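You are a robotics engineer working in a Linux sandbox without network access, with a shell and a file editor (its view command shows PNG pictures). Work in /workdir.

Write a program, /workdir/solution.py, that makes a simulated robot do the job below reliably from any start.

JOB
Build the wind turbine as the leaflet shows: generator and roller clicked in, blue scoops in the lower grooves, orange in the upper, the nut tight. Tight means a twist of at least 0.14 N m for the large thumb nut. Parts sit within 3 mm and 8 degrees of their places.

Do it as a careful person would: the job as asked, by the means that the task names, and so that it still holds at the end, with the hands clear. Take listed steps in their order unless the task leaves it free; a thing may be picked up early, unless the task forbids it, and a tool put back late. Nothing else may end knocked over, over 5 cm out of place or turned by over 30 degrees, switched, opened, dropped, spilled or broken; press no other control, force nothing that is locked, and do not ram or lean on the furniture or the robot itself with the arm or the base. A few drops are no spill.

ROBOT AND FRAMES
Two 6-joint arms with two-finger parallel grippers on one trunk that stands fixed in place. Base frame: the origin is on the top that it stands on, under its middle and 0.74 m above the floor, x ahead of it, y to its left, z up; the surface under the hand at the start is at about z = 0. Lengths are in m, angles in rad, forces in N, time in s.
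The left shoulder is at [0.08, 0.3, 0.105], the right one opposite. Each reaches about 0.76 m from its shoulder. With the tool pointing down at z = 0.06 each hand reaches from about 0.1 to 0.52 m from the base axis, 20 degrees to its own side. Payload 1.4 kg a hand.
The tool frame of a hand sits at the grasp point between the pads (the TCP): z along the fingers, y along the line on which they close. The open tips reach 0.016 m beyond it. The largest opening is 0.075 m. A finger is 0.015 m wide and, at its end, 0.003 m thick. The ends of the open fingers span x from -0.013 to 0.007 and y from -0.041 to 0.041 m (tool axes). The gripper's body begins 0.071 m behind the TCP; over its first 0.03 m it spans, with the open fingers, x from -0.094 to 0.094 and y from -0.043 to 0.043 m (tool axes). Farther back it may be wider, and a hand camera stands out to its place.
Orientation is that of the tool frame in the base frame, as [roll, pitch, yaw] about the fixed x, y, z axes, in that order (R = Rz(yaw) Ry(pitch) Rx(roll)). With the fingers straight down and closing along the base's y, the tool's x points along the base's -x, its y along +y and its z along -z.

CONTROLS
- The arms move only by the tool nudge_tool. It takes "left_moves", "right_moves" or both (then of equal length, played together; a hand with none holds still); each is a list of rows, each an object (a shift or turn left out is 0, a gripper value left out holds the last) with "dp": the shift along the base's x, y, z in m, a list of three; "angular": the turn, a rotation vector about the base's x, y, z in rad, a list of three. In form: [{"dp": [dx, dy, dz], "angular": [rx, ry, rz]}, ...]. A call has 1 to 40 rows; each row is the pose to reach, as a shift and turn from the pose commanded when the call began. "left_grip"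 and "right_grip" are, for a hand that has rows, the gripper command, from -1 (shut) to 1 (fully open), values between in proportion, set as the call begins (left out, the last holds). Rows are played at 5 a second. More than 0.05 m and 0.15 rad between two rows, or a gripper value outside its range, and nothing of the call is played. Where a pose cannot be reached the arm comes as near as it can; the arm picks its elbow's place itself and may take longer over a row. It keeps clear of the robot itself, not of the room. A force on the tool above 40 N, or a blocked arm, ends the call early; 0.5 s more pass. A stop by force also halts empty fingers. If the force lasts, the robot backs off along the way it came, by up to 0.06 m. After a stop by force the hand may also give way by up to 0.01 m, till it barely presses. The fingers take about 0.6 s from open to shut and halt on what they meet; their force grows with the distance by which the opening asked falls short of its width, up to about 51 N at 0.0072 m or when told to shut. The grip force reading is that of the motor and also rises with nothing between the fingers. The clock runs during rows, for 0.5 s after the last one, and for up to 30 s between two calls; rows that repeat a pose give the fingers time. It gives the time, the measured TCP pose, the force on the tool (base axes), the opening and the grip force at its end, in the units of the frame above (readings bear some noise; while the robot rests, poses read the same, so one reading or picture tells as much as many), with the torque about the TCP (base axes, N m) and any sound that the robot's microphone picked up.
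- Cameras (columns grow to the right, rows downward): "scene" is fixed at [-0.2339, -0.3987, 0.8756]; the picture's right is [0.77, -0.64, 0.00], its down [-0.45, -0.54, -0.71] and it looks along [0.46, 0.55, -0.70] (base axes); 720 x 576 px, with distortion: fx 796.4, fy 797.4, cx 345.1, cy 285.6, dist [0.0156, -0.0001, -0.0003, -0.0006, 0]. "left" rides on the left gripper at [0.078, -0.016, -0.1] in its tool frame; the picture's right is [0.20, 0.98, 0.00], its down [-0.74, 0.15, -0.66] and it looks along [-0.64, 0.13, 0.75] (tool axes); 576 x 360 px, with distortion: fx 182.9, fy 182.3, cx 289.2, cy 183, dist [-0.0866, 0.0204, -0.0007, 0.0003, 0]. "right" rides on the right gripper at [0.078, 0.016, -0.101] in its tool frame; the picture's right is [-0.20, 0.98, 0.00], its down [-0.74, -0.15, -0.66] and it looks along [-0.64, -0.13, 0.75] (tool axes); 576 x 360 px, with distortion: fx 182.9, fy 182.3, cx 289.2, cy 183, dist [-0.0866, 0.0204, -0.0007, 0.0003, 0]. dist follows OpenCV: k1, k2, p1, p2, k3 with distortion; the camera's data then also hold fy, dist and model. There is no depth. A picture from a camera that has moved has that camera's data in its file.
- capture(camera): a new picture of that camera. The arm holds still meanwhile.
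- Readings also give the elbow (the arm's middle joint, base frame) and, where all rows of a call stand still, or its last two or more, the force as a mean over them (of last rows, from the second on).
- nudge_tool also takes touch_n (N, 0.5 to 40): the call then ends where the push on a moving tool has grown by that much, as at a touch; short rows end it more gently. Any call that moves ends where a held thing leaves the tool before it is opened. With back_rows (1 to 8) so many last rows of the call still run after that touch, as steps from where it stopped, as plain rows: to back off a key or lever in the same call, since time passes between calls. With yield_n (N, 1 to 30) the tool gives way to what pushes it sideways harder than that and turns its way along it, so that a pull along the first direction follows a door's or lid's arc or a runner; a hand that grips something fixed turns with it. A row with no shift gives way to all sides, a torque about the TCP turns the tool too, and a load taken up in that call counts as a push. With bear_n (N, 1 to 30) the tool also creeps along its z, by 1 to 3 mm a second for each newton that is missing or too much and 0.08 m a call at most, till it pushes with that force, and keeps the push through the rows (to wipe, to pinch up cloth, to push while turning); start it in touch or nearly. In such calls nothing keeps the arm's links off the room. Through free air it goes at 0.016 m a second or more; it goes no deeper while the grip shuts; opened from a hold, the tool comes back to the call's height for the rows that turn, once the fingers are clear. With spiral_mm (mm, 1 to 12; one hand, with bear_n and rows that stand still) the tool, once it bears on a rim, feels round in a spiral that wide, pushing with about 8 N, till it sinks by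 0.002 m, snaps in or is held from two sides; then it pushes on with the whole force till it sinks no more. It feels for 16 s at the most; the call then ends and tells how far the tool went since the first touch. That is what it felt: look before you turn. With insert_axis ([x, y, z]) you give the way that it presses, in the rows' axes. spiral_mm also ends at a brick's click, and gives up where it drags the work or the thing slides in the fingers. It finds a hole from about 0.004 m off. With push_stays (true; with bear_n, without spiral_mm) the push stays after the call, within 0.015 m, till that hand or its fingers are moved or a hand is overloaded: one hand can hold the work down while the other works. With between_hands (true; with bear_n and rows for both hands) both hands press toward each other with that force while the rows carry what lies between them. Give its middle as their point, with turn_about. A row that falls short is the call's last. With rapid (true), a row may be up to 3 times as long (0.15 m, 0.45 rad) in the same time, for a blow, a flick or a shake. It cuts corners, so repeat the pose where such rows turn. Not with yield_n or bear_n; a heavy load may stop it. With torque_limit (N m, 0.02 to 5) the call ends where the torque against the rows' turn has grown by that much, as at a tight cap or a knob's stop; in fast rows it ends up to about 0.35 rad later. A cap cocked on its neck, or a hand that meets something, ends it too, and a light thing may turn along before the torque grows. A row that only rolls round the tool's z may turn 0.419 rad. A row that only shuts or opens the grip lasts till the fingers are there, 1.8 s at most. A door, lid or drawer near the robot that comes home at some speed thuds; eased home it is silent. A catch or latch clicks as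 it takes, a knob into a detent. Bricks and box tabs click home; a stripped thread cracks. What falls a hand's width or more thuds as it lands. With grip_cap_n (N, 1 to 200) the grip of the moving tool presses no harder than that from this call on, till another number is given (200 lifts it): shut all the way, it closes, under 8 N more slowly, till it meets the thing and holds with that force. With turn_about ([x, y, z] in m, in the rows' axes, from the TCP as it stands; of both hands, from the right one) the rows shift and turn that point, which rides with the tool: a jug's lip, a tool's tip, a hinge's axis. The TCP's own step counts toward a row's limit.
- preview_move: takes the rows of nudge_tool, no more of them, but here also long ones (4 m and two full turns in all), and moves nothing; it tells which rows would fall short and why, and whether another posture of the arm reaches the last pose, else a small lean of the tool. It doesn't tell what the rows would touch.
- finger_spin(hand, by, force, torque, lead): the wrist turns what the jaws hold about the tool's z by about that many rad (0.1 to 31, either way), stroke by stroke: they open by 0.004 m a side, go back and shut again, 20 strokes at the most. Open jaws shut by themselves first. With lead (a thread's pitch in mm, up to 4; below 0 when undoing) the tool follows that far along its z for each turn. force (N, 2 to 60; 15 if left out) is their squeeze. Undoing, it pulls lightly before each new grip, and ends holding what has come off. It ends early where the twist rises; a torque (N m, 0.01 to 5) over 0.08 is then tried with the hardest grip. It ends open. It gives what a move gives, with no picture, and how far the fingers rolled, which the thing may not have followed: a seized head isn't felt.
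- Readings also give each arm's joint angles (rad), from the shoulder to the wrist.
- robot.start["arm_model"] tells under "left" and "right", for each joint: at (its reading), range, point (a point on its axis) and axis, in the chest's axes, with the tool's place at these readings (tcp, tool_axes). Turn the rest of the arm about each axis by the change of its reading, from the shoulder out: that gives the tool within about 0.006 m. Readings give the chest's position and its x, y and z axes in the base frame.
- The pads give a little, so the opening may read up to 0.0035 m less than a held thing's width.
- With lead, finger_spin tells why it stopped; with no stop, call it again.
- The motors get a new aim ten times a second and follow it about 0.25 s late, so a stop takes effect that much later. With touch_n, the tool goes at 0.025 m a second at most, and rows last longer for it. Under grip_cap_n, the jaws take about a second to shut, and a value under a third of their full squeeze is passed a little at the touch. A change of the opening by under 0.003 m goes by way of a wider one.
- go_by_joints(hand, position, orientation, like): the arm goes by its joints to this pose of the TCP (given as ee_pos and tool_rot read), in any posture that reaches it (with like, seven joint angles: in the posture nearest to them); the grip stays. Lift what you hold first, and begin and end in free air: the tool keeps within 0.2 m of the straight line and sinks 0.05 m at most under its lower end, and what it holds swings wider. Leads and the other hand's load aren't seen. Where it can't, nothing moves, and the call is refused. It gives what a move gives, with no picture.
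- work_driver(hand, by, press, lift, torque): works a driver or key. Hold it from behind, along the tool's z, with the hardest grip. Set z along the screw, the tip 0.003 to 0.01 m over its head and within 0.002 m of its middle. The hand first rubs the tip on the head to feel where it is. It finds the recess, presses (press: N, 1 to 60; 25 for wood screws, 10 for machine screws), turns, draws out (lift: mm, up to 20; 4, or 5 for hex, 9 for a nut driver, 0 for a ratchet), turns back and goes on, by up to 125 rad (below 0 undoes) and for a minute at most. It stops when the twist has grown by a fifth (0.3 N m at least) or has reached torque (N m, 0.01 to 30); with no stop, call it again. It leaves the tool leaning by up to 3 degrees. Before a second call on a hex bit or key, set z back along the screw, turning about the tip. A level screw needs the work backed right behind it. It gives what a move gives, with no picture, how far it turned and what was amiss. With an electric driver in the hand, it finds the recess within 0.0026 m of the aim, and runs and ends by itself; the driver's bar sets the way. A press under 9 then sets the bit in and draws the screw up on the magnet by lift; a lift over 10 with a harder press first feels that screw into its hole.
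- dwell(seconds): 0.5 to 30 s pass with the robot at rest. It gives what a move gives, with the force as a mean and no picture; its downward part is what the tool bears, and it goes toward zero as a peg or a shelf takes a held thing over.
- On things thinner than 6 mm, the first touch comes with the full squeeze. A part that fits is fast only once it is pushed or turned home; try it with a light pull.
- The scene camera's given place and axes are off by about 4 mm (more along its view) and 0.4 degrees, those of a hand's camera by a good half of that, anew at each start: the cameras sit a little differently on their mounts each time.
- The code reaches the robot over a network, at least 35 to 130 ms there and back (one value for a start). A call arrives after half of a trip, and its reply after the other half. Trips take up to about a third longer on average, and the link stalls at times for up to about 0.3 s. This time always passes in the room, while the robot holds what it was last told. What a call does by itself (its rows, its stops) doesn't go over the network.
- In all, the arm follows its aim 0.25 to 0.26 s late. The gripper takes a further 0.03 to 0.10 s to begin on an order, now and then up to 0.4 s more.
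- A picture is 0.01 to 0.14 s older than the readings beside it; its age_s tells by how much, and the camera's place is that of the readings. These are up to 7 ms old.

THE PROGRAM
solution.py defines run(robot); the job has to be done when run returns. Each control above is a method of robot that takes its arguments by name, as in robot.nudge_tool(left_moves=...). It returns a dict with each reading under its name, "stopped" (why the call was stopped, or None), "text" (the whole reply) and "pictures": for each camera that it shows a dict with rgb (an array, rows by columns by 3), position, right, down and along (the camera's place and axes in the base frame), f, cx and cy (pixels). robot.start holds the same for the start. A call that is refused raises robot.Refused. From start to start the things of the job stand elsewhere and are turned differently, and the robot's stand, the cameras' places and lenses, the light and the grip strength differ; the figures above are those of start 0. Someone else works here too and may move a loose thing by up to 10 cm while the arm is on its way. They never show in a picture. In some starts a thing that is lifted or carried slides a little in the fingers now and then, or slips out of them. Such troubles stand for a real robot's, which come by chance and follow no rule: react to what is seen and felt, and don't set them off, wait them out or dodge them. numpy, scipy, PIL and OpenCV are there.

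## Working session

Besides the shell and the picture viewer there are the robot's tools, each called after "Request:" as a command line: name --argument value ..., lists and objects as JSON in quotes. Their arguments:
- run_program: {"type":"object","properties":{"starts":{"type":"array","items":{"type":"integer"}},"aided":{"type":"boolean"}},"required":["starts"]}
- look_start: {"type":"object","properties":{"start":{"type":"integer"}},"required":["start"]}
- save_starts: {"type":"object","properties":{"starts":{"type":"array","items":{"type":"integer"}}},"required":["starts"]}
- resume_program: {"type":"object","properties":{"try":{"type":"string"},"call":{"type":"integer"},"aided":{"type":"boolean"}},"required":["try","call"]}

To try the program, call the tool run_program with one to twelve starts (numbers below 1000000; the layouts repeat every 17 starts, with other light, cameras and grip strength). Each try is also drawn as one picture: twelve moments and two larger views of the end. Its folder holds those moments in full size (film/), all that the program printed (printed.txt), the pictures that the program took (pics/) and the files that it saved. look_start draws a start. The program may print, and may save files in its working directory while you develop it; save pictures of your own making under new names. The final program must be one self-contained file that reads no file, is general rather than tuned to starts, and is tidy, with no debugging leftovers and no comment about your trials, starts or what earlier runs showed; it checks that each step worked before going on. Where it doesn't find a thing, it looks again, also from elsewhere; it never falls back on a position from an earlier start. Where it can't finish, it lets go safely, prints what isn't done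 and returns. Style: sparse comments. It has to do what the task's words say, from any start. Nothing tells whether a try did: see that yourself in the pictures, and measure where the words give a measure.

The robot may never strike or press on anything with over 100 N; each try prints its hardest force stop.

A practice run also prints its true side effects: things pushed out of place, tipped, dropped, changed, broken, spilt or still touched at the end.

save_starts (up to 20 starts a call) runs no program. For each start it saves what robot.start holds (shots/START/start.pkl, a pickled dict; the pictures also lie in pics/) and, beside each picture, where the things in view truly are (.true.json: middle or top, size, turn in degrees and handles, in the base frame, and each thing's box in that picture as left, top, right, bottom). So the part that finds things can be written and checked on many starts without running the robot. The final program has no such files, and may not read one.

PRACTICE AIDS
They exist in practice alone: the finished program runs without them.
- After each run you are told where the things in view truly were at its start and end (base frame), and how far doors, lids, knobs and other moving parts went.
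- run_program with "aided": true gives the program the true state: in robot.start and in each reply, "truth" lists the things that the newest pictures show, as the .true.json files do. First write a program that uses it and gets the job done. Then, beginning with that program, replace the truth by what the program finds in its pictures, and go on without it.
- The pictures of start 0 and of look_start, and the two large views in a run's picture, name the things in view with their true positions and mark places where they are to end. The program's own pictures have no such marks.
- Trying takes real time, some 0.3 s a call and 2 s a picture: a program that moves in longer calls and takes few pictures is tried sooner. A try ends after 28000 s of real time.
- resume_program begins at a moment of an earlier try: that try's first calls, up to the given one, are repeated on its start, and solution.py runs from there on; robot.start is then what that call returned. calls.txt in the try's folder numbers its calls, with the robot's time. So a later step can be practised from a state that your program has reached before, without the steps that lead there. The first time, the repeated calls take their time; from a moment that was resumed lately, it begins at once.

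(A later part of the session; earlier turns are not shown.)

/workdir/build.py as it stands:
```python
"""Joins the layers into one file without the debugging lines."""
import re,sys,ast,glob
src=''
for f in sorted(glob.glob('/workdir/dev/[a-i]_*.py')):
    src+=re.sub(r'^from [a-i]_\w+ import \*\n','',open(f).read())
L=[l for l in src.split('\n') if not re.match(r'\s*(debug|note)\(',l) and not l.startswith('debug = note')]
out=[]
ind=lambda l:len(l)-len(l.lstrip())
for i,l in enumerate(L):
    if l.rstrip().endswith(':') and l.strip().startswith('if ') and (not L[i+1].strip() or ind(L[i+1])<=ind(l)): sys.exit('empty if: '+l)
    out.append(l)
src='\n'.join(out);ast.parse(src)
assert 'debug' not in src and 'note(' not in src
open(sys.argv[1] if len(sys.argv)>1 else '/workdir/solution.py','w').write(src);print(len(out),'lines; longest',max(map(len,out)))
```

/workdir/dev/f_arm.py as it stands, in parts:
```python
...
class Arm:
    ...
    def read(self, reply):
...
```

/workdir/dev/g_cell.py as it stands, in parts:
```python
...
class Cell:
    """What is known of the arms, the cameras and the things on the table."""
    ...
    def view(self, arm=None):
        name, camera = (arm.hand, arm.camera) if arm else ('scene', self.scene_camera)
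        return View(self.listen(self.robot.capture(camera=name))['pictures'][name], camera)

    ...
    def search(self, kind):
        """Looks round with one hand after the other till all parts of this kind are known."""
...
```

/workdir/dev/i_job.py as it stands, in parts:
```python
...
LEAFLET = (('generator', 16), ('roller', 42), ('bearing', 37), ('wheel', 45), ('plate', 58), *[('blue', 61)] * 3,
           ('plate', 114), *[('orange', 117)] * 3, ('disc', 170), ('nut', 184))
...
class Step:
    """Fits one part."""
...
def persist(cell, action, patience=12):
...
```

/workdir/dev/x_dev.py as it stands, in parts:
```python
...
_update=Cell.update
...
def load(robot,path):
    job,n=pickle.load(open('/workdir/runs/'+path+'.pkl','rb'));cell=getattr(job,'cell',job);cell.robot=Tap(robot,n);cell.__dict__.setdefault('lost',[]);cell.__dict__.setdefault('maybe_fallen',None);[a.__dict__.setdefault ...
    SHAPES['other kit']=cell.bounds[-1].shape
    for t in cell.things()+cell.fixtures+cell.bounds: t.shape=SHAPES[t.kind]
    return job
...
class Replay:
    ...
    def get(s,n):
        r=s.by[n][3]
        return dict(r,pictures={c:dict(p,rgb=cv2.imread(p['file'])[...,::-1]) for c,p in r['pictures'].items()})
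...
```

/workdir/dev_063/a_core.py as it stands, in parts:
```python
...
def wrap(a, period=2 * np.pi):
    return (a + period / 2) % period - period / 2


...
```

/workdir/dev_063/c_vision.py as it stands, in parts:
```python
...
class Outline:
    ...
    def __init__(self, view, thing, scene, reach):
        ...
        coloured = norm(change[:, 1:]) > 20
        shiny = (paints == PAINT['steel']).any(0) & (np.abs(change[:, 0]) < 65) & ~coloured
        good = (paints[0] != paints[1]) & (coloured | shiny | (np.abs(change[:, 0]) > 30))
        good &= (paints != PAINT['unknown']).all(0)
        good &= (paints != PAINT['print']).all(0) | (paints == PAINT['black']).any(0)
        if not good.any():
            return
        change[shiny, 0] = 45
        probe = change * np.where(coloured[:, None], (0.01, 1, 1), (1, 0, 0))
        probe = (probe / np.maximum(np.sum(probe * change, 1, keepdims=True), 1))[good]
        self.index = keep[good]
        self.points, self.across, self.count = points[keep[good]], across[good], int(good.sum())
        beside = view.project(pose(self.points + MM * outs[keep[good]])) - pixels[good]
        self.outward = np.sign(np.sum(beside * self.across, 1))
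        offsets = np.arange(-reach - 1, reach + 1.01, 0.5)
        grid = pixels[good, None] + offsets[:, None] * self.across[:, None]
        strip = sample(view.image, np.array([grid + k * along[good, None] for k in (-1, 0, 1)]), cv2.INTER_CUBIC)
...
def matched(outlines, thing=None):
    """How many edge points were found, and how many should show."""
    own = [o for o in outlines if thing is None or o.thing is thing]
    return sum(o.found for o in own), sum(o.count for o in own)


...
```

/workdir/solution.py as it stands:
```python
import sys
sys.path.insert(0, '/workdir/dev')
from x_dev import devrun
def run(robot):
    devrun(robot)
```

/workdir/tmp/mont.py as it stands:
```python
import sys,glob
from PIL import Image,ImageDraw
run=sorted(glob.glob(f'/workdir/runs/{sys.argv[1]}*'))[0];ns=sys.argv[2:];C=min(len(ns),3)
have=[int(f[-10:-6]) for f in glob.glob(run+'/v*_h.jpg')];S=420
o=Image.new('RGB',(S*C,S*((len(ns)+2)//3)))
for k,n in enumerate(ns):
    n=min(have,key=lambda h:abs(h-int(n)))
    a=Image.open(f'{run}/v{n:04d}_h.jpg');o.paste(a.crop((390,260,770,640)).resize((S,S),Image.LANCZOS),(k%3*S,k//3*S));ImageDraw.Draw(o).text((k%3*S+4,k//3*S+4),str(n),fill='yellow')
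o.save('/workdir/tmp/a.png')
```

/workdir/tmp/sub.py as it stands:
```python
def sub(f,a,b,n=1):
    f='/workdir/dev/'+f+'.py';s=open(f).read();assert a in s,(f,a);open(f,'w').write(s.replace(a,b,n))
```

View /workdir/tmp/a.png

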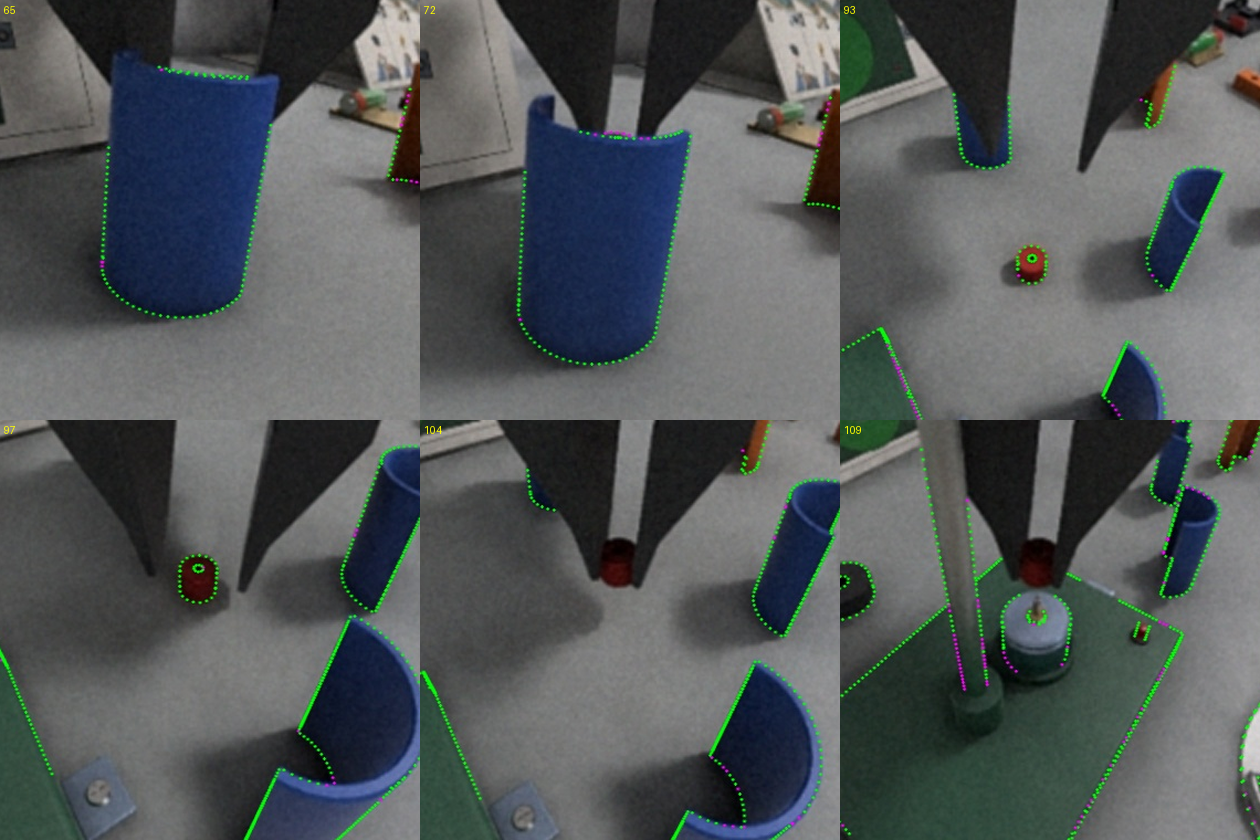

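View /workdir/tmp/b.png

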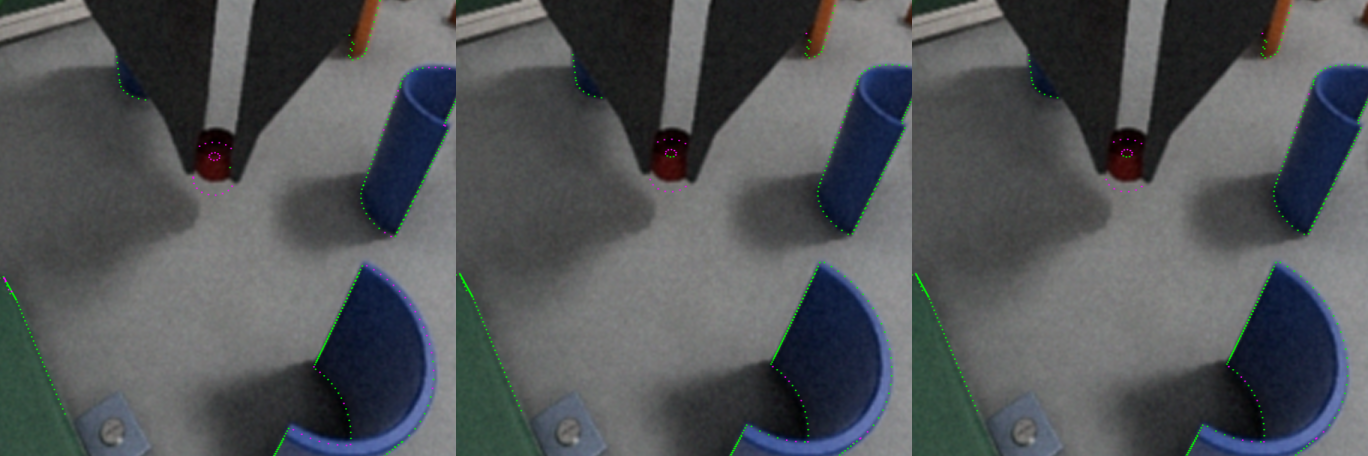

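```bash
cd /workdir && cat > tmp/pk.py <<'E'
import glob,re,sys,collections
st=collections.defaultdict(list);odd=collections.Counter()
runs=[f for f in sorted(glob.glob('/workdir/runs/*/v.txt')) if int(sys.argv[1])<=int(f.split('/')[-2][:3])<=int(sys.argv[2])]
for f in runs:
    n=0;o=0;L=open(f).read().split('\n')
    if any('test drop' in l for l in L): continue
    prev=''
    for l in L:
        m=re.match(r'\[\d+\] (\w+) lined',l)
        if m and 'ODD' in prev and m[1]+'(' in prev: o+=1
        if ' entered ' in l: n+=1
        m=re.match(r'\[\d+\] done (\w+)',l)
        if m: st[m[1]].append((n,o,f.split('/')[-2]));n=o=0
        prev=l
for k,v in st.items(): print(k,len(v),sorted(collections.Counter(x[0] for x in v).items()),'\n   ',[x for x in v if x[0]>4 or x[1]])
E
python3 tmp/pk.py 43 63; sed -n 1,60p dev/b_shapes.py
```

```text
generator 63 [(1, 54), (2, 6), (3, 2), (5, 1)] 
    [(1, 1, '050_start156'), (5, 0, '063_start199')]
roller 65 [(1, 64), (10, 1)] 
    [(1, 1, '043_start104'), (1, 1, '043_start105'), (1, 1, '043_start110'), (1, 1, '043_start113'), (1, 1, '043_start115'), (1, 1, '043_start117'), (1, 1, '043_start119'), (1, 1, '043_start120'), (1, 1, '043_start124'), (1, 1, '043_start128'), (1, 1, '044_start125'), (1, 1, '044_start129'), (1, 1, '044_start130'), (1, 1, '044_start131'), (1, 1, '044_start134'), (1, 1, '044_start135'), (1, 1, '045_start121'), (1, 1, '045_start122'), (1, 1, '046_start121'), (1, 1, '046_start122'), (1, 1, '046_start136'), (1, 1, '046_start137'), (1, 1, '046_start138'), (1, 1, '046_start139'), (1, 1, '046_start140'), (1, 1, '046_start141'), (1, 1, '046_start142'), (1, 1, '046_start144'), (1, 1, '049_start142'), (1, 1, '049_start144'), (1, 1, '050_start146'), (1, 1, '050_start148'), (1, 1, '050_start149'), (1, 1, '050_start150'),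 (1, 1, '050_start151'), (1, 1, '050_start152'), (1, 1, '050_start153'), (1, 1, '050_start154'), (1, 1, '050_start155'), (1, 1, '050_start156'), (10, 10, '063_start197')]
bearing 59 [(1, 41), (2, 2), (3, 14), (4, 1), (5, 1)] 
    [(5, 0, '043_start104'), (4, 4, '044_start126'), (1, 1, '044_start129'), (2, 1, '044_start133'), (3, 1, '046_start139'), (1, 1, '046_start142')]
wheel 58 [(1, 58)] 
    [(1, 1, '043_start117')]
plate 113 [(1, 113)] 
    [(1, 1, '043_start104'), (1, 1, '043_start119'), (1, 1, '044_start126'), (1, 1, '044_start131'), (1, 1, '044_start134'), (1, 1, '046_start121'), (1, 1, '046_start138'), (1, 1, '046_start145'), (1, 1, '050_start146'), (1, 1, '050_start148'), (1, 1, '050_start153'), (1, 1, '050_start155'), (1, 1, '063_start187'), (1, 1, '063_start199')]
blue 174 [(1, 151), (2, 8), (3, 7), (4, 5), (9, 1), (14, 1), (15, 1)] 
    [(1, 1, '043_start104'), (15, 7, '043_start107'), (1, 1, '044_start126'), (1, 1, '044_start134'), (1, 1, '046_start138'), (1, 1, '046_start141'), (1, 1, '046_start141'), (3, 2, '050_start150'), (1, 1, '050_start151'), (9, 0, '050_start154'), (1, 1, '050_start155'), (1, 1, '050_start157'), (14, 0, '063_start185')]
orange 167 [(1, 159), (2, 4), (3, 2), (7, 1), (13, 1)] 
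    [(2, 1, '043_start120'), (13, 7, '044_start130'), (1, 1, '044_start135'), (7, 0, '046_start139'), (1, 1, '050_start156'), (1, 1, '063_start186')]
disc 52 [(1, 52)] 
    []
nut 52 [(1, 51), (3, 1)] 
    []
from a_core import *


# ------------------------------------------------------------------ shapes

COLOURS = {
    'table': (140, 140, 140), 'pine': (52, 92, 70), 'green': (45, 120, 50), 'blue': (40, 70, 145),
    'orange': (180, 92, 35), 'yellow': (210, 172, 42), 'red': (150, 35, 30), 'black': (38, 38, 38),
    'white': (190, 190, 190), 'groove': (135, 135, 135), 'slate': (105, 122, 145), 'steel': (130, 130, 130),
    'brass': (140, 120, 70), 'hole': (45, 45, 45), 'void': (4, 4, 4), 'finger': (55, 55, 55),
    'print': (140, 140, 140), 'unknown': (100, 100, 100),
}
PAINT = {name: i for i, name in enumerate(COLOURS)}
OPPONENT = np.array([[1 / 3, 1 / 3, 1 / 3], [0.7071, -0.7071, 0], [0.4082, 0.4082, -0.8165]], np.float32)
SHADES = np.array(list(COLOURS.values())) @ OPPONENT.T


def spread(length, step, least):
    n = int(np.clip(length / step, least, 70))
    return (np.arange(n) + 0.5) / n


def straight(a, b, out, step):
    s = spread(norm(b - a), step, 1)[:, None]
    return a + s * (b - a), np.tile(unit(b - a), (len(s), 1)), np.tile(out, (len(s), 1))


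class Round:
    """Upright cylinder, tube or half tube (mm). Its edges: T top, B bottom, t and b inner, S sides, E ends."""

    def __init__(self, paint, radius, z0, z1, edges='', bore=0.0, at=(0, 0), facing=None):
        self.paint, self.edges, self.facing = PAINT[paint], edges, facing
        self.radius, self.bore, self.z0, self.z1 = radius * MM, bore * MM, z0 * MM, z1 * MM
        self.at = np.array([at[0], at[1], 0]) * MM
        self.corners = self.at + np.array([[-self.radius, -self.radius, self.z0], [self.radius, self.radius, self.z1]])

    def covers(self, x, y):
        return True if self.facing is None else x * np.cos(self.facing) + y * np.sin(self.facing) >= 0

    def distance(self, points):
        x, y, z = ((points - self.at) @ rot_z(self.facing or 0)).T
        if self.facing is None:
            side = np.hypot(x, y) - self.radius
        else:
            middle = (self.radius + self.bore) / 2
            side = np.where(x > 0, np.abs(np.hypot(x, y) - middle), np.hypot(x, np.abs(y) - middle))
            side = side - (self.radius - middle)
        over = np.maximum(z - self.z1, self.z0 - z)
        return np.hypot(np.maximum(side, 0), np.maximum(over, 0)) + np.minimum(np.maximum(side, over), 0)

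    def depth(self, eye, rays):
        ex, ey, ez = eye - self.at
        dx, dy, dz = rays.T
        a, b = dx * dx + dy * dy + 1e-12, ex * dx + ey * dy
        t = ((self.z1 if ez > self.z0 else self.z0) - ez) / (dz + 1e-12)
        x, y = ex + t * dx, ey + t * dy
        rr = x * x + y * y
        best = np.where((rr <= self.radius ** 2) & (rr >= self.bore ** 2) & (t > 0) & self.covers(x, y), t, np.inf)
        for r in (self.radius, self.bore) if self.bore else (self.radius,):
            disc = b * b - a * (ex * ex + ey * ey - r * r)
```

```bash
cd /workdir && python3 tmp/mont.py 063_start185 447 450 464 479 657 671 && cat tmp/tr.py | head -20; sed -n '/SAVED s6/,/SAVED s7/p' runs/063_start185/v.txt | cut -c1-150
```

```text
"""python3 tmp/tr.py run name n0 n1: truth of the named things above the table"""
import pickle,sys,numpy as np
run,names,a,b=sys.argv[1],sys.argv[2].split(','),int(sys.argv[3]),int(sys.argv[4])
import os;H=os.environ.get('H','left')
f=open('/workdir/runs/'+run+'/log.pkl','rb')
while f.peek(1):
    n,name,k,r=pickle.load(f)
    if a<=n<=b and name not in ('capture','preview_move'):
        g=[t for t in r.get('truth') or [] if any(x in t['name'] for x in names) and (t['centre'][2]>.04 or np.linalg.norm(np.subtract(t['centre'],r[H+'_ee_pos']))<.06)]
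        print(n,name[:2],*(np.array(r[H+'_ee_pos'])*1e3).round(1),'F',*r[H+'_contact_force'],round(r[H+'_finger_gap']*1e3,1),*[f"| {t['name'][-5:]} {' '.join(str(round(v*1e3)) for v in t['centre'])} y{t['yaw']:.0f} t{t['tilt']}" for t in g])
SAVED s6 at call 325 t399.7
plan blue 3.1 left [252. 258.] tilt 40 arc -36 spot None
  [330 t408.8] every row is in reach
   sink 2.5 1.6 2.1 3.3
closed [ 0.14 -0.52  0.61] gap 3.7
slid blue 7.6 17.8 [ 3.96  0.29  2.67 -1.73  0.65 -2.33]
[346] blue lined off -1.3 -1.4 11.9 | err -1.6 -2.7 1.1 | foot 70 tilt 2 (0.5) | F 4.4 -4.3 2
   sink 2.8 2.4 2.7 2.0 3.1 3.6 2.7 4.9 7.0
[356] blue entered off 3.3 0.4 6.9 | err -1.3 -3.3 0.1 | foot 66 tilt 2 (1.4) | F -4.3 2.7 0.3
[359] blue lined off -1.5 1.6 13.9 | err -1.4 -2.9 1 | foot 72 tilt 1 (0.4) | F 0 -1.1 -2.7
   sink -3.7 -2.5 -2.9 -2.0 1.3 1.5 2.7 2.5 3.2
[369] blue entered off 1.4 0.7 7.2 | err -2.3 -1.9 1.2 | foot 66 tilt 1 (0.8) | F 0.4 -1.5 1.9
[372] blue lined off -1 -1.3 13 | err -1.6 -3 1.3 | foot 71 tilt 2 (0.7) | F -3.1 4.8 -3.4
   sink -1.1 1.7 2.0 0.6 2.8 -0.1 2.2 2.9 2.0 3.1 2.3 2.6 4.4 3.2 6.5 7.9
[389] blue entered off 2.7 -0.6 0.7 | err -0.2 -1.5 1.1 | foot 60 tilt 1 (1.3) | F -4.5 1.7 1.5
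let go blue False [ 0.09  0.36  1.36 -0.87  0.07 -0.13]
[394] done blue est 3.1 -30 61.5 lean 0.4 -0.2 | err -0.8 -1.3 0.5 | z 61 113 yaw -85.0 tilt 0
SAVED s7 at call 394 t472.6
```

View /workdir/tmp/a.png

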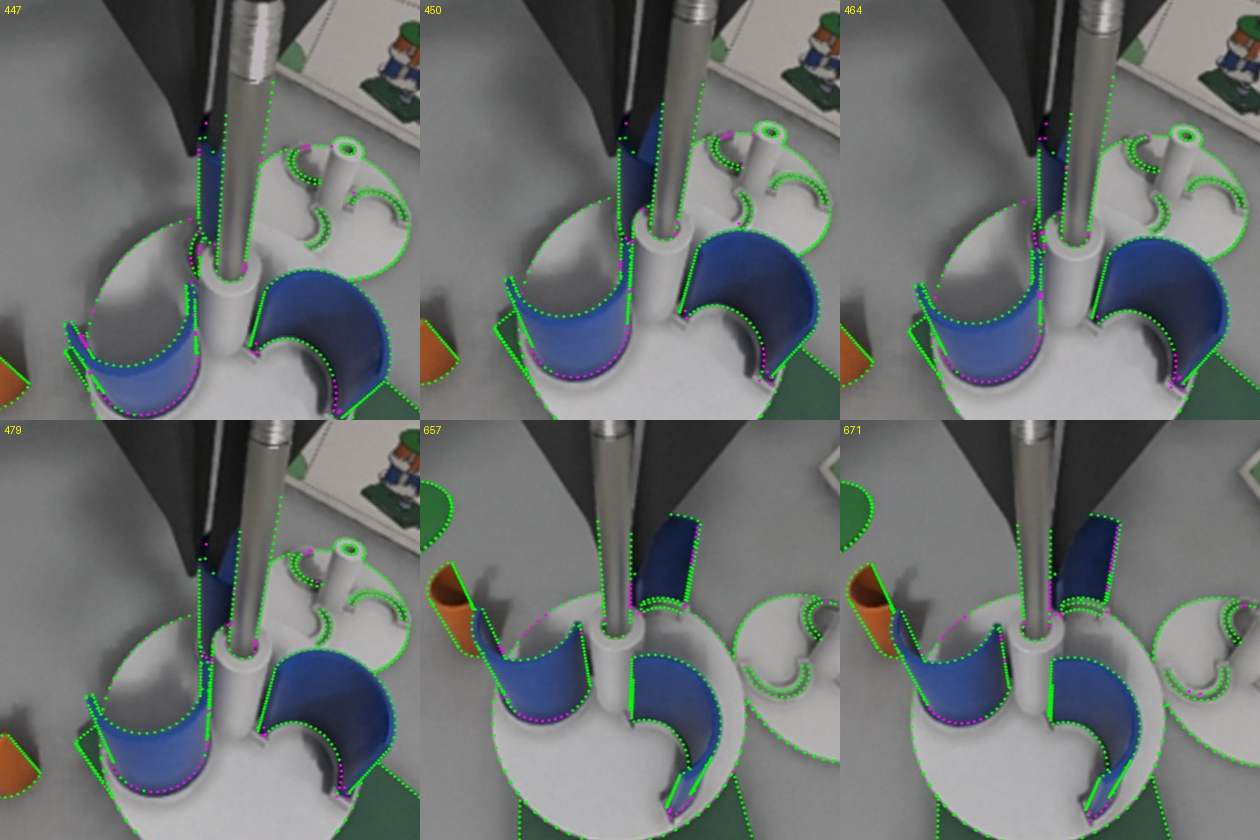

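```bash
cd /workdir && python3 tmp/tr.py 063_start185 blue,plate 440 695 | awk 'NR%9==0' | cut -c1-220
```

```text
453 go 358.9 301.2 130.6 F 4.0 1.0 2.3 4.1 | plate 345 275 86 y37 t0 | scoop 364 299 98 y35 t1 | scoop 314 279 87 y156 t0 | scoop 358 247 87 y-85 t0
462 nu 358.5 302.9 131.4 F -5.4 0.4 -2.7 4.1 | plate 345 275 86 y37 t0 | scoop 364 299 99 y35 t1 | scoop 314 279 87 y156 t0 | scoop 358 247 87 y-85 t0
472 go 360.8 304.0 126.3 F -0.5 -0.6 2.2 4.1 | plate 345 275 86 y37 t0 | scoop 366 300 94 y35 t0 | scoop 314 279 87 y156 t0 | scoop 358 247 87 y-85 t0
482 go 357.2 301.4 129.8 F 5.4 1.0 2.7 4.1 | plate 345 275 86 y37 t0 | scoop 362 299 97 y35 t1 | scoop 314 278 87 y156 t0 | scoop 358 246 87 y-85 t0
491 nu 357.5 300.7 130.6 F -6.4 0.4 -3.0 4.1 | plate 345 275 86 y37 t0 | scoop 363 297 98 y35 t1 | scoop 314 278 87 y156 t0 | scoop 357 246 87 y-85 t0
501 go 360.4 304.3 125.7 F 1.8 -0.6 2.5 4.0 | plate 345 275 86 y37 t0 | scoop 365 300 93 y34 t2 | scoop 314 278 87 y156 t0 | scoop 357 246 87 y-85 t0
511 go 359.4 300.7 130.1 F 2.6 0.5 2.8 4.0 | plate 345 275 86 y36 t0 | scoop 365 297 98 y34 t1 | scoop 314 278 87 y155 t0 | scoop 357 246 87 y-86 t0
520 nu 358.0 301.8 130.1 F -5.1 -0.2 -3.8 4.0 | plate 345 275 86 y36 t0 | scoop 363 297 97 y34 t1 | scoop 314 278 87 y155 t0 | scoop 357 246 87 y-86 t0
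530 go 360.9 301.6 126.2 F 0.8 0.1 3.1 4.0 | plate 345 275 86 y36 t0 | scoop 366 298 93 y34 t1 | scoop 314 278 87 y155 t0 | scoop 357 246 87 y-86 t0
540 go 356.3 302.9 131.2 F -0.4 -0.1 1.7 4.0 | plate 345 275 86 y36 t0 | scoop 361 299 99 y33 t2 | scoop 314 278 87 y156 t0 | scoop 357 246 87 y-86 t0
549 go 357.6 302.6 125.0 F 5.0 0.3 6.2 4.0 | plate 345 275 86 y36 t1 | scoop 362 299 92 y33 t2 | scoop 314 279 87 y155 t1 | scoop 357 246 87 y-86 t1
559 go 360.3 301.7 127.6 F 0.6 0.3 2.0 4.0 | plate 345 275 86 y36 t0 | scoop 365 298 95 y34 t2 | scoop 314 278 87 y155 t0 | scoop 357 246 87 y-86 t0
569 go 360.9 304.5 133.4 F 0.0 -0.8 1.7 4.0 | plate 345 275 86 y36 t0 | scoop 365 299 101 y33 t4 | scoop 314 279 87 y155 t0 | scoop 357 246 87 y-86 t0
578 go 362.2 304.6 125.4 F 3.5 0.2 7.3 4.0 | plate 345 275 86 y35 t1 | scoop 366 299 93 y33 t5 | scoop 314 279 87 y155 t1 | scoop 357 246 87 y-86 t1
588 go 358.5 299.6 127.2 F 8.1 2.0 2.5 4.0 | plate 345 275 86 y37 t0 | scoop 364 296 94 y32 t4 | scoop 314 278 86 y157 t0 | scoop 357 246 86 y-85 t0
598 go 361.0 305.4 132.4 F 3.6 -1.2 3.2 4.0 | plate 345 275 86 y40 t0 | scoop 364 299 100 y32 t6 | scoop 314 277 86 y160 t0 | scoop 359 247 86 y-82 t0
607 go 361.3 306.2 125.6 F 4.8 0.8 10.0 4.0 | plate 345 275 86 y40 t1 | scoop 364 300 93 y32 t6 | scoop 314 277 87 y160 t1 | scoop 359 247 87 y-82 t1
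617 go 355.7 301.9 127.7 F 7.7 0.9 2.6 4.0 | plate 344 275 86 y41 t0 | scoop 362 298 94 y37 t5 | scoop 314 276 87 y161 t0 | scoop 359 247 87 y-81 t0
628 go 141.8 99.0 63.3 F 0.0 -0.8 2.5 3.8 | plate 344 275 86 y44 t0 | scoop 143 97 29 y-61 t1 | scoop 313 275 87 y164 t0 | scoop 361 248 87 y-78 t0
641 nu 134.3 103.0 82.5 F -0.1 -0.4 2.9 17.9 | plate 344 275 86 y44 t0 | scoop 143 97 26 y-61 t0 | scoop 313 275 87 y164 t0 | scoop 361 248 87 y-78 t0
652 nu 361.0 304.9 138.6 F -0.8 0.9 2.4 4.6 | plate 344 275 86 y44 t0 | scoop 370 308 105 y41 t4 | scoop 313 275 87 y164 t0 | scoop 361 248 87 y-78 t0
665 go 352.3 295.0 126.0 F 2.0 0.3 2.3 4.6 | plate 344 275 86 y44 t0 | scoop 361 300 93 y41 t1 | scoop 313 275 87 y164 t0 | scoop 361 248 87 y-78 t0
675 go 351.1 298.0 129.9 F -6.4 -1.0 -3.1 4.6 | plate 345 275 86 y44 t0 | scoop 359 302 97 y42 t0 | scoop 314 275 87 y164 t0 | scoop 361 248 87 y-78 t0
684 go 353.1 296.7 121.3 F 2.9 0.8 2.3 4.6 | plate 345 275 86 y43 t0 | scoop 361 302 88 y42 t1 | scoop 314 275 87 y163 t0 | scoop 360 248 87 y-79 t0
693 nu 357.1 292.3 143.5 F -7.0 0.9 -3.2 9.8 | plate 345 275 86 y30 t0 | scoop 366 297 87 y30 t0 | scoop 315 282 87 y150 t0 | scoop 354 244 87 y-92 t0
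```

```bash
cd /workdir && for r in 050_start150 050_start151 046_start137 063_start186 063_start187 063_start188; do echo $r; sed -n '/SAVED s1 /,/SAVED s2/p' runs/$r/v.txt | grep -v "sink\|every row" | cut -c1-150; done; grep -n "roller" dev/b_shapes.py
```

```text
050_start150
SAVED s1 at call 57 t89.3
plan roller 2.5 left [156. 213.] tilt 10 arc -96 spot None
closed [-0.08  0.13 -0.31] gap 12.2
  [73 t114.4] look (511, 582) 6.8s ODD roller(1.6 0.3 0)
  [78 t128.4] look (864, 1012) 2.1s ODD roller(1.2 0.3 -0.2)
[78] roller lined off -1 -0.3 14.5 | err 0 0.2 -0.2 | foot 57 tilt 0 (0.3) | F -0.6 -1.2 2.1
  [93 t142.2] heard: snap
[96] roller entered off -0.4 0.1 -0.2 | err -0.4 -0.3 0.2 | foot 42 tilt 0 (0.4) | F 3 -2.5 7
let go roller False [ 0.05  0.01  0.23 -0.    0.01 -0.  ]
[100] done roller est -0.1 -35.5 42.7 lean -0 -0.3 | err -0.1 -0.5 0.6 | z 42 54 yaw 4.0 tilt 0
SAVED s2 at call 100 t147.4
050_start151
SAVED s1 at call 57 t98.8
plan roller 2.6 left [370.  -3.] tilt 10 arc -96 spot None
closed [-0.15 -0.37  0.09] gap 12.1
  [73 t120.6] look (420, 461) 3.0s ODD roller(-1.8 7 -0.8 tilt 1/0.2)
  [76 t127.0] look (1513, 1685) 7.7s ODD roller(-2.8 7.7 -0.9 tilt 1/0.8)
  [78 t130.9] look (767, 890) 2.9s ODD roller(-2.6 7.9 -1.4)
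[78] roller lined off -0.8 0.4 15 | err 0.2 0 -1.4 | foot 59 tilt 0 (0.2) | F 2.8 -1.6 1.8
[95] roller entered off 0 0.1 -0.6 | err 0 -0.3 -1 | foot 43 tilt 0 (0.2) | F -1.9 -0.6 3
  [100 t153.4] heard: snap
[100] roller pressed off 0 0 0 | err 0 -0.4 0.6 | foot 42 tilt 0 (0.3) | F -0.2 0.2 1
let go roller False [-0.06  0.03 -0.03 -0.01  0.    0.  ]
[104] done roller est 0.1 -35.5 42.6 lean -0.1 -0.4 | err 0.1 -0.5 0.6 | z 42 54 yaw 139.0 tilt 0
SAVED s2 at call 104 t156.4
046_start137
SAVED s1 at call 58 t81.8
plan roller 2.4 left [394.  10.] tilt 10 arc -132 spot None
closed [-0.3   0.01 -0.48] gap 12.9
  [75 t100.3] look (366, 433) 3.8s ODD roller(1.9 1.3 0.4)
[80] roller lined off -0.8 0.2 15.3 | err 0.2 -0 0.2 | foot 58 tilt 0 (0.1) | F 5.6 -3.4 2
  [99 t122.0] heard: snap
[99] roller entered off 0 0.2 -0.8 | err -0.1 0 0.1 | foot 42 tilt 0 (0.5) | F 0.2 -0.4 3.9
let go roller False [ 0.02 -0.01  0.13 -0.    0.    0.  ]
[103] done roller est -0 -35.3 43.1 lean -0.1 -0.3 | err -0 -0.3 1.1 | z 42 54 yaw -108.0 tilt 0
SAVED s2 at call 103 t124.8
063_start186
SAVED s1 at call 70 t99.0
plan roller 2.9 left [130. 168.] tilt 10 arc -120 spot None
closed [ 0.35 -0.08  0.04] gap 12.0
[91] roller lined off -0.3 0.4 16.2 | err 0 0 -0.3 | foot 59 tilt 0 (0.7) | F 0.3 -1.4 2.2
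  [108 t142.1] heard: snap
[108] roller entered off -0.1 -0.3 -0.7 | err 0.3 -0.7 -0.2 | foot 42 tilt 0 (0.6) | F 2 0.7 5.8
let go roller False [ 0.03  0.04  0.12 -0.04 -0.01 -0.  ]
[112] done roller est 0.3 -35.4 42.6 lean 0.1 -0.3 | err 0.3 -0.4 0.6 | z 42 54 yaw 1.0 tilt 0
SAVED s2 at call 112 t146.0
063_start187
SAVED s1 at call 83 t111.8
plan roller 2.4 left [165.  -8.] tilt 10 arc -156 spot None
closed [1.   0.1  0.44] gap 12.6
[103] roller lined off -0.6 1.1 14.6 | err 0 -0.3 0.2 | foot 57 tilt 0 (0.2) | F -4.6 2.5 -0.4
  [119 t151.4] heard: snap
[119] roller entered off 0 -0.1 -0.8 | err -0.3 -0.4 -0.1 | foot 42 tilt 0 (0.3) | F 2.5 -1 4.8
let go roller False [-0.01  0.02  0.36  0.06 -0.04 -0.  ]
[123] done roller est -0.3 -35.3 43.1 lean -0.1 -0 | err -0.3 -0.3 1 | z 42 54 yaw -75.0 tilt 0
SAVED s2 at call 123 t154.6
063_start188
SAVED s1 at call 57 t83.5
plan roller 2.4 left [390.   2.] tilt 10 arc -132 spot None
closed [ 0.48 -0.54 -0.44] gap 12.8
[78] roller lined off -1.3 -0.4 15.2 | err 0.5 0.3 -0 | foot 58 tilt 0 (0.3) | F 4.6 -3.4 0.6
  [97 t123.2] heard: snap
[97] roller entered off -0.1 -0.3 -1.2 | err -0.2 -0.6 -0.4 | foot 42 tilt 1 (0.3) | F 0.8 -0.3 4.3
let go roller False [-0.05 -0.11 -0.21  0.   -0.02  0.  ]
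[101] done roller est -0.1 -35.5 42.5 lean 0.2 -0.2 | err -0.1 -0.5 0.5 | z 42 54 yaw -108.0 tilt 0
SAVED s2 at call 101 t126.6
181:    'roller': Shape(Round('red', 6.7, 1, 11.8, 'TBS'), Round('hole', 1.7, 2, 11.85, 'T')),
209:ROUND = ('generator', 'roller', 'bearing', 'wheel', 'disc', 'nut')
```

```bash
cd /workdir && cat > tmp/t80.py <<'E'
"""replay a step up to the first 'lined' note"""
import sys,os,glob;sys.path.insert(0,os.environ.get('DEV','/workdir/dev'));os.chdir('/workdir/tmp/f')
from x_dev import *
import x_dev,io,i_job
out=sys.stdout
def update(self,views,reaches=(5,3,2)):
    o,odd=x_dev._update(self,views,reaches);h=self.arms[0].held
    if h: print('%d/%d'%matched(o,h),end=' ',file=out)
    return o,odd
Cell.update=update
def note(self,tag):
    with contextlib.redirect_stdout(out): x_dev.note(self,tag)
    raise EOFError
i_job.note=note
for run in sorted(glob.glob('/workdir/runs/'+sys.argv[1])):
  run=run.split('/')[-1]
  for k in map(int,sys.argv[2:]):
    n=pickle.load(open(f'/workdir/runs/{run}/state_s{k}.pkl','rb'))[1];print(run,k,end=' ',flush=True)
    with contextlib.redirect_stdout(io.StringIO()):
        cell=load(Replay(run,n),f'{run}/state_s{k}')
        try: persist(cell,Step(cell,*LEAFLET[k]).run)
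        except (EOFError,Setback) as e: str(e) and print(e,file=out)
E
rm -rf tmp/devB; cp -r dev tmp/devB; python3 - <<'E'
p='/workdir/tmp/devB/c_vision.py';s=open(p).read()
s=s.replace("probe = change * np.where(coloured[:, None], (0.01, 1, 1), (1, 0, 0))","rides=view.node.parent and thing.parent is view.node.parent and thing.kind=='roller'\n        probe = change * np.where(coloured[:, None], (0.5 if rides else 0.01, 1, 1), (1, 0, 0))")
open(p,'w').write(s)
E
grep -n "workdir/dev" dev/*.py
(python3 tmp/t80.py '063*' 1 > tmp/A.txt 2>&1 &); DEV=/workdir/tmp/devB python3 tmp/t80.py '063*' 1 > tmp/B.txt 2>&1; sleep 10; cut -c1-170 tmp/A.txt; echo; cut -c1-170 tmp/B.txt
```

```text
dev/x_probe.py:2:sys.path.insert(0,'/workdir/dev')
dev/x_util.py:2:sys.path.insert(0,'/workdir/dev')
063_start182 1 17/24 23/29 15/23 [81] roller lined off 0.4 1 14.7 | err -0.7 0.5 -0.7 | foot 58 tilt 1 (0.5) | F 3.1 -1.1 2
063_start183 1 16/26 17/30 17/26 [79] roller lined off 0.1 0.2 14.6 | err -0 -0.2 -0.9 | foot 58 tilt 1 (0.3) | F -0.4 -0.4 2.9
063_start184 1 15/22 19/26 17/22 [78] roller lined off -1.1 0.2 14 | err -0.2 -0.3 -0.5 | foot 57 tilt 1 (0.6) | F 3.7 -3.6 2.7
063_start185 1 17/22 25/29 21/22 [97] roller lined off -0.7 0.6 15.1 | err 0.3 -0.6 -0.4 | foot 57 tilt 1 (0.3) | F 4.8 -2 1.4
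063_start186 1 19/24 20/29 18/24 [91] roller lined off -0.3 0.4 16.2 | err 0 0 -0.3 | foot 59 tilt 0 (0.7) | F 0.3 -1.4 2.2
063_start187 1 18/24 18/25 18/25 [103] roller lined off -0.6 1.1 14.6 | err 0 -0.3 0.2 | foot 57 tilt 0 (0.2) | F -4.6 2.5 -0.4
063_start188 1 12/23 18/27 13/23 [78] roller lined off -1.3 -0.4 15.2 | err 0.5 0.3 -0 | foot 58 tilt 0 (0.3) | F 4.6 -3.4 0.6
063_start189 1 22/25 29/34 24/26 [93] roller lined off -1 0.2 14.2 | err 0 -0.2 -1.3 | foot 58 tilt 0 (0.2) | F -3.3 -0.9 -1.2
063_start190 1 13/22 11/22 11/22 [117] roller lined off -0.5 0.6 16.3 | err -0.4 0.2 0.2 | foot 59 tilt 0 (0.3) | F 0.2 -3.2 1.4
063_start191 1 21/22 21/23 22/22 [115] roller lined off 0.4 0.3 14.4 | err -0.6 -0.3 -0.1 | foot 57 tilt 0 (0.6) | F 4.9 -5.5 1.1
063_start197 1 3/8 25/32 0/0 0/0 0/0 [109] roller lined off -0.1 0.8 16.2 | err -1.1 3.3 -1.9 | foot 61 tilt 0 (0.3) | F 4.1 -4.7 1.4
063_start199 1 17/22 23/28 18/22 [137] roller lined off -0.4 0.8 14.5 | err -0.4 0.4 -0.4 | foot 57 tilt 0 (0.3) | F -4.7 2 -0.7

063_start182 1 17/24 23/29 15/23 [81] roller lined off 0.4 1 14.7 | err -0.7 0.5 -0.7 | foot 58 tilt 1 (0.5) | F 3.1 -1.1 2
063_start183 1 16/26 17/30 17/26 [79] roller lined off 0.1 0.2 14.6 | err -0 -0.2 -0.9 | foot 58 tilt 1 (0.3) | F -0.4 -0.4 2.9
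063_start184 1 15/22 19/26 17/22 [78] roller lined off -1.1 0.2 14 | err -0.2 -0.3 -0.5 | foot 57 tilt 1 (0.6) | F 3.7 -3.6 2.7
063_start185 1 17/22 25/29 21/22 [97] roller lined off -0.7 0.6 15.1 | err 0.3 -0.6 -0.4 | foot 57 tilt 1 (0.3) | F 4.8 -2 1.4
063_start186 1 19/24 20/29 18/24 [91] roller lined off -0.3 0.4 16.2 | err 0 0 -0.3 | foot 59 tilt 0 (0.7) | F 0.3 -1.4 2.2
063_start187 1 18/24 18/25 18/25 [103] roller lined off -0.6 1.1 14.6 | err 0 -0.3 0.2 | foot 57 tilt 0 (0.2) | F -4.6 2.5 -0.4
063_start188 1 12/23 18/27 13/23 [78] roller lined off -1.3 -0.4 15.2 | err 0.5 0.3 -0 | foot 58 tilt 0 (0.3) | F 4.6 -3.4 0.6
063_start189 1 22/25 29/34 24/26 [93] roller lined off -1 0.2 14.2 | err 0 -0.2 -1.3 | foot 58 tilt 0 (0.2) | F -3.3 -0.9 -1.2
063_start190 1 13/22 11/22 11/22 [117] roller lined off -0.5 0.6 16.3 | err -0.4 0.2 0.2 | foot 59 tilt 0 (0.3) | F 0.2 -3.2 1.4
063_start191 1 21/22 21/23 22/22 [115] roller lined off 0.4 0.3 14.4 | err -0.6 -0.3 -0.1 | foot 57 tilt 0 (0.6) | F 4.9 -5.5 1.1
063_start197 1 3/8 25/32 0/0 0/0 0/0 [109] roller lined off -0.1 0.8 16.2 | err -1.1 3.3 -1.9 | foot 61 tilt 0 (0.3) | F 4.1 -4.7 1.4
063_start199 1 17/22 23/28 18/22 [137] roller lined off -0.4 0.8 14.5 | err -0.4 0.4 -0.4 | foot 57 tilt 0 (0.3) | F -4.7 2 -0.7
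```

```bash
cd /workdir && sed -i "s#/workdir/dev#/workdir/tmp/devB#" tmp/devB/x_util.py; rm -rf tmp/devC; cp -r tmp/devB tmp/devC; sed -i "s#devB#devC#" tmp/devC/x_util.py; sed -i 's/0.5 if rides else/0.25 if rides else/' tmp/devC/c_vision.py; (DEV=/workdir/tmp/devC python3 tmp/t80.py '063*' 1 > tmp/A.txt 2>&1 &); DEV=/workdir/tmp/devB python3 tmp/t80.py '063*' 1 > tmp/B.txt 2>&1; sleep 10; cut -c1-130 tmp/A.txt; echo; cut -c1-130 tmp/B.txt
```

```text
063_start182 1 17/24 23/29 16/23 [81] roller lined off 0.6 1 15.3 | err -0.5 0.4 -0.2 | foot 58 tilt 1 (0.6) | F 3.1 -1.1 2
063_start183 1 18/26 20/30 17/26 [79] roller lined off 0.1 0.2 14.7 | err -0.1 -0.2 -0.8 | foot 58 tilt 1 (0.4) | F -0.4 -0.4 2.9
063_start184 1 17/22 20/25 17/22 [78] roller lined off -1.1 0.2 14.4 | err -0.2 -0.2 -0.1 | foot 57 tilt 1 (0.6) | F 3.7 -3.6 2.7
063_start185 1 17/22 26/29 21/22 [97] roller lined off -0.7 0.6 15.2 | err 0.3 -0.6 -0.2 | foot 57 tilt 1 (0.2) | F 4.8 -2 1.4
063_start186 1 20/24 21/29 19/24 [91] roller lined off -0.3 0.4 16.6 | err -0 0 0.1 | foot 59 tilt 0 (0.4) | F 0.3 -1.4 2.2
063_start187 1 22/25 17/25 20/25 [103] roller lined off -0.7 1.1 14.6 | err 0 -0.2 0.2 | foot 57 tilt 0 (0.3) | F -4.6 2.5 -0.4
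063_start188 1 16/23 22/27 20/24 [78] roller lined off -1.4 -0.2 15.1 | err 0.4 0.4 -0.1 | foot 58 tilt 0 (0.5) | F 4.6 -3.4 0.6
063_start189 1 22/25 30/33 24/26 [93] roller lined off -1.1 0.3 14.5 | err -0.1 -0.1 -1 | foot 58 tilt 0 (0.2) | F -3.3 -0.9 -1.2
063_start190 1 15/22 15/23 15/22 [117] roller lined off -0.5 0.7 16.2 | err -0.4 0.3 0.1 | foot 59 tilt 0 (0.5) | F 0.2 -3.2 1.4
063_start191 1 21/22 22/23 21/22 [115] roller lined off 0.4 0.3 14.6 | err -0.6 -0.2 0.1 | foot 57 tilt 0 (0.4) | F 4.9 -5.5 1.1
063_start197 1 3/8 28/33 14/20 18/24 12/20 [109] roller lined off 1.5 -2.5 18.2 | err 0.5 0.1 0.1 | foot 61 tilt 0 (0.3) | F 4.1 -
063_start199 1 16/22 22/28 18/22 [137] roller lined off -0.5 0.8 14.6 | err -0.4 0.4 -0.4 | foot 57 tilt 0 (0.4) | F -4.7 2 -0.7

063_start182 1 16/24 23/29 16/23 [81] roller lined off 0.6 1 15.3 | err -0.5 0.4 -0.1 | foot 58 tilt 1 (0.6) | F 3.1 -1.1 2
063_start183 1 17/25 21/29 17/26 [79] roller lined off 0.1 0.1 14.7 | err -0 -0.2 -0.8 | foot 58 tilt 1 (0.5) | F -0.4 -0.4 2.9
063_start184 1 17/22 20/25 18/22 [78] roller lined off -1.1 0.3 14.4 | err -0.2 -0.2 -0.1 | foot 57 tilt 1 (0.6) | F 3.7 -3.6 2.7
063_start185 1 17/22 26/29 21/22 [97] roller lined off -0.7 0.6 15.3 | err 0.2 -0.6 -0.2 | foot 57 tilt 1 (0.1) | F 4.8 -2 1.4
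063_start186 1 20/24 21/29 19/24 [91] roller lined off -0.3 0.4 16.6 | err -0 0 0.1 | foot 59 tilt 0 (0.4) | F 0.3 -1.4 2.2
063_start187 1 22/25 17/25 21/25 [103] roller lined off -0.7 1.1 14.6 | err 0 -0.2 0.3 | foot 57 tilt 0 (0.3) | F -4.6 2.5 -0.4
063_start188 1 16/23 22/27 19/23 [78] roller lined off -1.4 -0.2 15.2 | err 0.4 0.4 -0.1 | foot 58 tilt 0 (0.5) | F 4.6 -3.4 0.6
063_start189 1 23/25 29/33 24/26 [93] roller lined off -1.1 0.3 14.5 | err -0.1 -0 -1 | foot 58 tilt 0 (0.3) | F -3.3 -0.9 -1.2
063_start190 1 15/22 14/22 15/22 [117] roller lined off -0.5 0.7 16.2 | err -0.4 0.3 0.1 | foot 59 tilt 0 (0.5) | F 0.2 -3.2 1.4
063_start191 1 20/22 22/23 20/22 [115] roller lined off 0.4 0.3 14.6 | err -0.6 -0.2 0.2 | foot 57 tilt 0 (0.3) | F 4.9 -5.5 1.1
063_start197 1 5/8 28/33 14/20 18/24 12/20 [109] roller lined off 1.5 -2.4 18.3 | err 0.5 0.1 0.2 | foot 61 tilt 0 (0.4) | F 4.1 -
063_start199 1 16/22 24/28 19/22 [137] roller lined off -0.5 0.8 14.6 | err -0.4 0.4 -0.4 | foot 57 tilt 0 (0.4) | F -4.7 2 -0.7
```

```bash
cd /workdir && sed -i "s/ and thing.kind=='roller'//" tmp/devC/c_vision.py; (DEV=/workdir/tmp/devC python3 tmp/t80.py '063*' 3 5 6 7 9 10 11 12 > tmp/B.txt 2>&1 &); python3 tmp/t80.py '063*' 3 5 6 7 9 10 11 12 > tmp/A.txt 2>&1; sleep 20; cat > tmp/cmp.py <<'E'
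import re,sys,numpy as np,collections
for f in sys.argv[1:]:
    d=collections.defaultdict(list)
    for l in open(f):
        m=re.search(r'(\d+)/(\d+) \[\d+\] (\w+) lined.*err (\S+) (\S+) (\S+)',l)
        if m: d[m[3]].append((int(m[1])/max(1,int(m[2])),np.hypot(float(m[4]),float(m[5])),float(m[6])))
    print(f)
    for k,v in d.items(): v=np.array(v);print(' ',k,len(v),'share %.2f xy mean %.2f max %.2f z %.2f+-%.2f'%(v[:,0].mean(),v[:,1].mean(),v[:,1].max(),v[:,2].mean(),v[:,2].std()))
E
python3 tmp/cmp.py tmp/A.txt tmp/B.txt
```

```text
Still running in the background as job /tmp/bash_jobs.1000/fa8103ece33b (pid 13758).
```

```bash
cd /workdir && sleep 30; python3 tmp/cmp.py tmp/A.txt tmp/B.txt; pgrep -f t80; paste <(grep -o "^063_start[0-9]* [0-9]*\|err [^|]*" tmp/A.txt | paste - -) <(grep -o "^063_start[0-9]* [0-9]*\|err [^|]*" tmp/B.txt | paste - -) | awk '($4^2+$5^2>2 || $10^2+$11^2>2)' | head -20
```

```text
tmp/A.txt
  wheel 12 share 0.90 xy mean 0.65 max 1.39 z 0.11+-0.23
  blue 36 share 0.89 xy mean 0.71 max 3.14 z 0.31+-0.45
  orange 36 share 0.91 xy mean 0.61 max 1.84 z 0.14+-0.60
  disc 12 share 0.73 xy mean 0.59 max 0.92 z -0.01+-0.34
tmp/B.txt
  wheel 12 share 0.92 xy mean 0.77 max 1.48 z 0.06+-0.24
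  blue 35 share 0.88 xy mean 0.67 max 2.39 z 0.21+-0.44
  orange 36 share 0.92 xy mean 0.62 max 1.84 z 0.08+-0.58
  disc 12 share 0.79 xy mean 0.56 max 0.89 z -0.05+-0.35
063_start185 6	err -1.6 -2.7 1.1 	063_start185 6	err -1 -2 0.7 
063_start187 5	err -1.3 2.1 0.4 	063_start187 5	err -1.3 2 0.3 
063_start187 6	err -1.7 -0.3 0.1 	063_start187 6	err -1.6 0 -0.2 
063_start187 9	err -1 1 -0.2 	063_start187 9	err -1.1 1.1 -0.2 
063_start190 11	err -1.4 1.2 0.5 	063_start190 11	err -1.4 1.2 0.5 
063_start191 7	err -0.4 -0.6 0.9 	063_start191 7	063_start191 9
063_start191 9	err -0.2 -0.8 -1.1 	err -0.1 -0.7 -1 	063_start191 10
063_start191 10	err 0 -0.3 -0 	err -0.1 -0.2 -0.1 	063_start191 11
063_start191 11	err -0.5 -0.5 0.4 	err -0.4 -0.5 0.3 	063_start191 12
063_start191 12	err -0.7 -0.6 -0.5 	err -0.7 -0.5 -0.4 	063_start197 3
063_start197 3	err 1.2 -0.7 0 	err 1.3 -0.7 -0 	063_start197 5
063_start197 5	err 0.1 -0.3 -0 	err 0 -0.3 -0.1 	063_start197 6
063_start197 6	err -0.4 -0 0.5 	err -0.4 0 0.3 	063_start197 7
063_start197 7	err 0 -0.4 0.7 	err 0.1 -0.3 0.4 	063_start197 9
063_start197 9	err -0.8 -0.7 0.4 	err -0.6 -0.6 0.1 	063_start197 10
063_start197 10	err -0.2 -0.2 0.2 	err -0.1 -0.2 0.2 	063_start197 11
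063_start197 11	err -0.4 -0.2 0.4 	err -0.3 -0.2 0.3 	063_start197 12
063_start197 12	err 0.1 0.1 0.1 	err 0.1 0.2 0.1 	063_start199 3
063_start199 3	err 0.3 -0.3 -0.4 	err 0.5 -0.3 -0.5 	063_start199 5
063_start199 5	err 0.6 -0.4 0.1 	err 0.5 -0.3 -0 	063_start199 6
```

```bash
cd /workdir && cat tmp/sub.py; PYTHONPATH=tmp python3 - <<'E'
from sub import sub
sub('c_vision',"""        self.view, self.thing, self.count, self.found = view, thing, 0, 0
""","""        self.view, self.thing, self.count, self.found = view, thing, 0, 0
        self.in_hand = view.node.parent and thing.parent is view.node.parent
""")
sub('c_vision',"""        probe = change * np.where(coloured[:, None], (0.01, 1, 1), (1, 0, 0))
""","""        # Coloured things are told by their hue, as their own shadows would pass for steps in brightness.
        probe = change * np.where(coloured[:, None], (0.25 if self.in_hand else 0.01, 1, 1), (1, 0, 0))
""")
sub('c_vision',"""        rides_along = self.view.node.parent and self.thing.parent is self.view.node.parent
        bias = np.square((0.3, 0.3, 0.6) if rides_along else (0.15, 0.15, 0.15))
""","""        bias = np.square((0.3, 0.3, 0.6) if self.in_hand else (0.15, 0.15, 0.15))
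""")
sub('i_job',"""    return plates_below[-1].state.yaw + THIRDS[1] / 2 if plates_below else 0.0""","""    return (wrap(plates_below[-1].state.yaw, THIRDS[1]) + THIRDS[1]) / 2 if plates_below else 0.0""")
E
python3 build.py && python3 -m pyflakes solution.py 2>&1 | head
```

```text
def sub(f,a,b,n=1):
    f='/workdir/dev/'+f+'.py';s=open(f).read();assert a in s,(f,a);open(f,'w').write(s.replace(a,b,n))
2161 lines; longest 120
python3.13: No module named pyflakes
```

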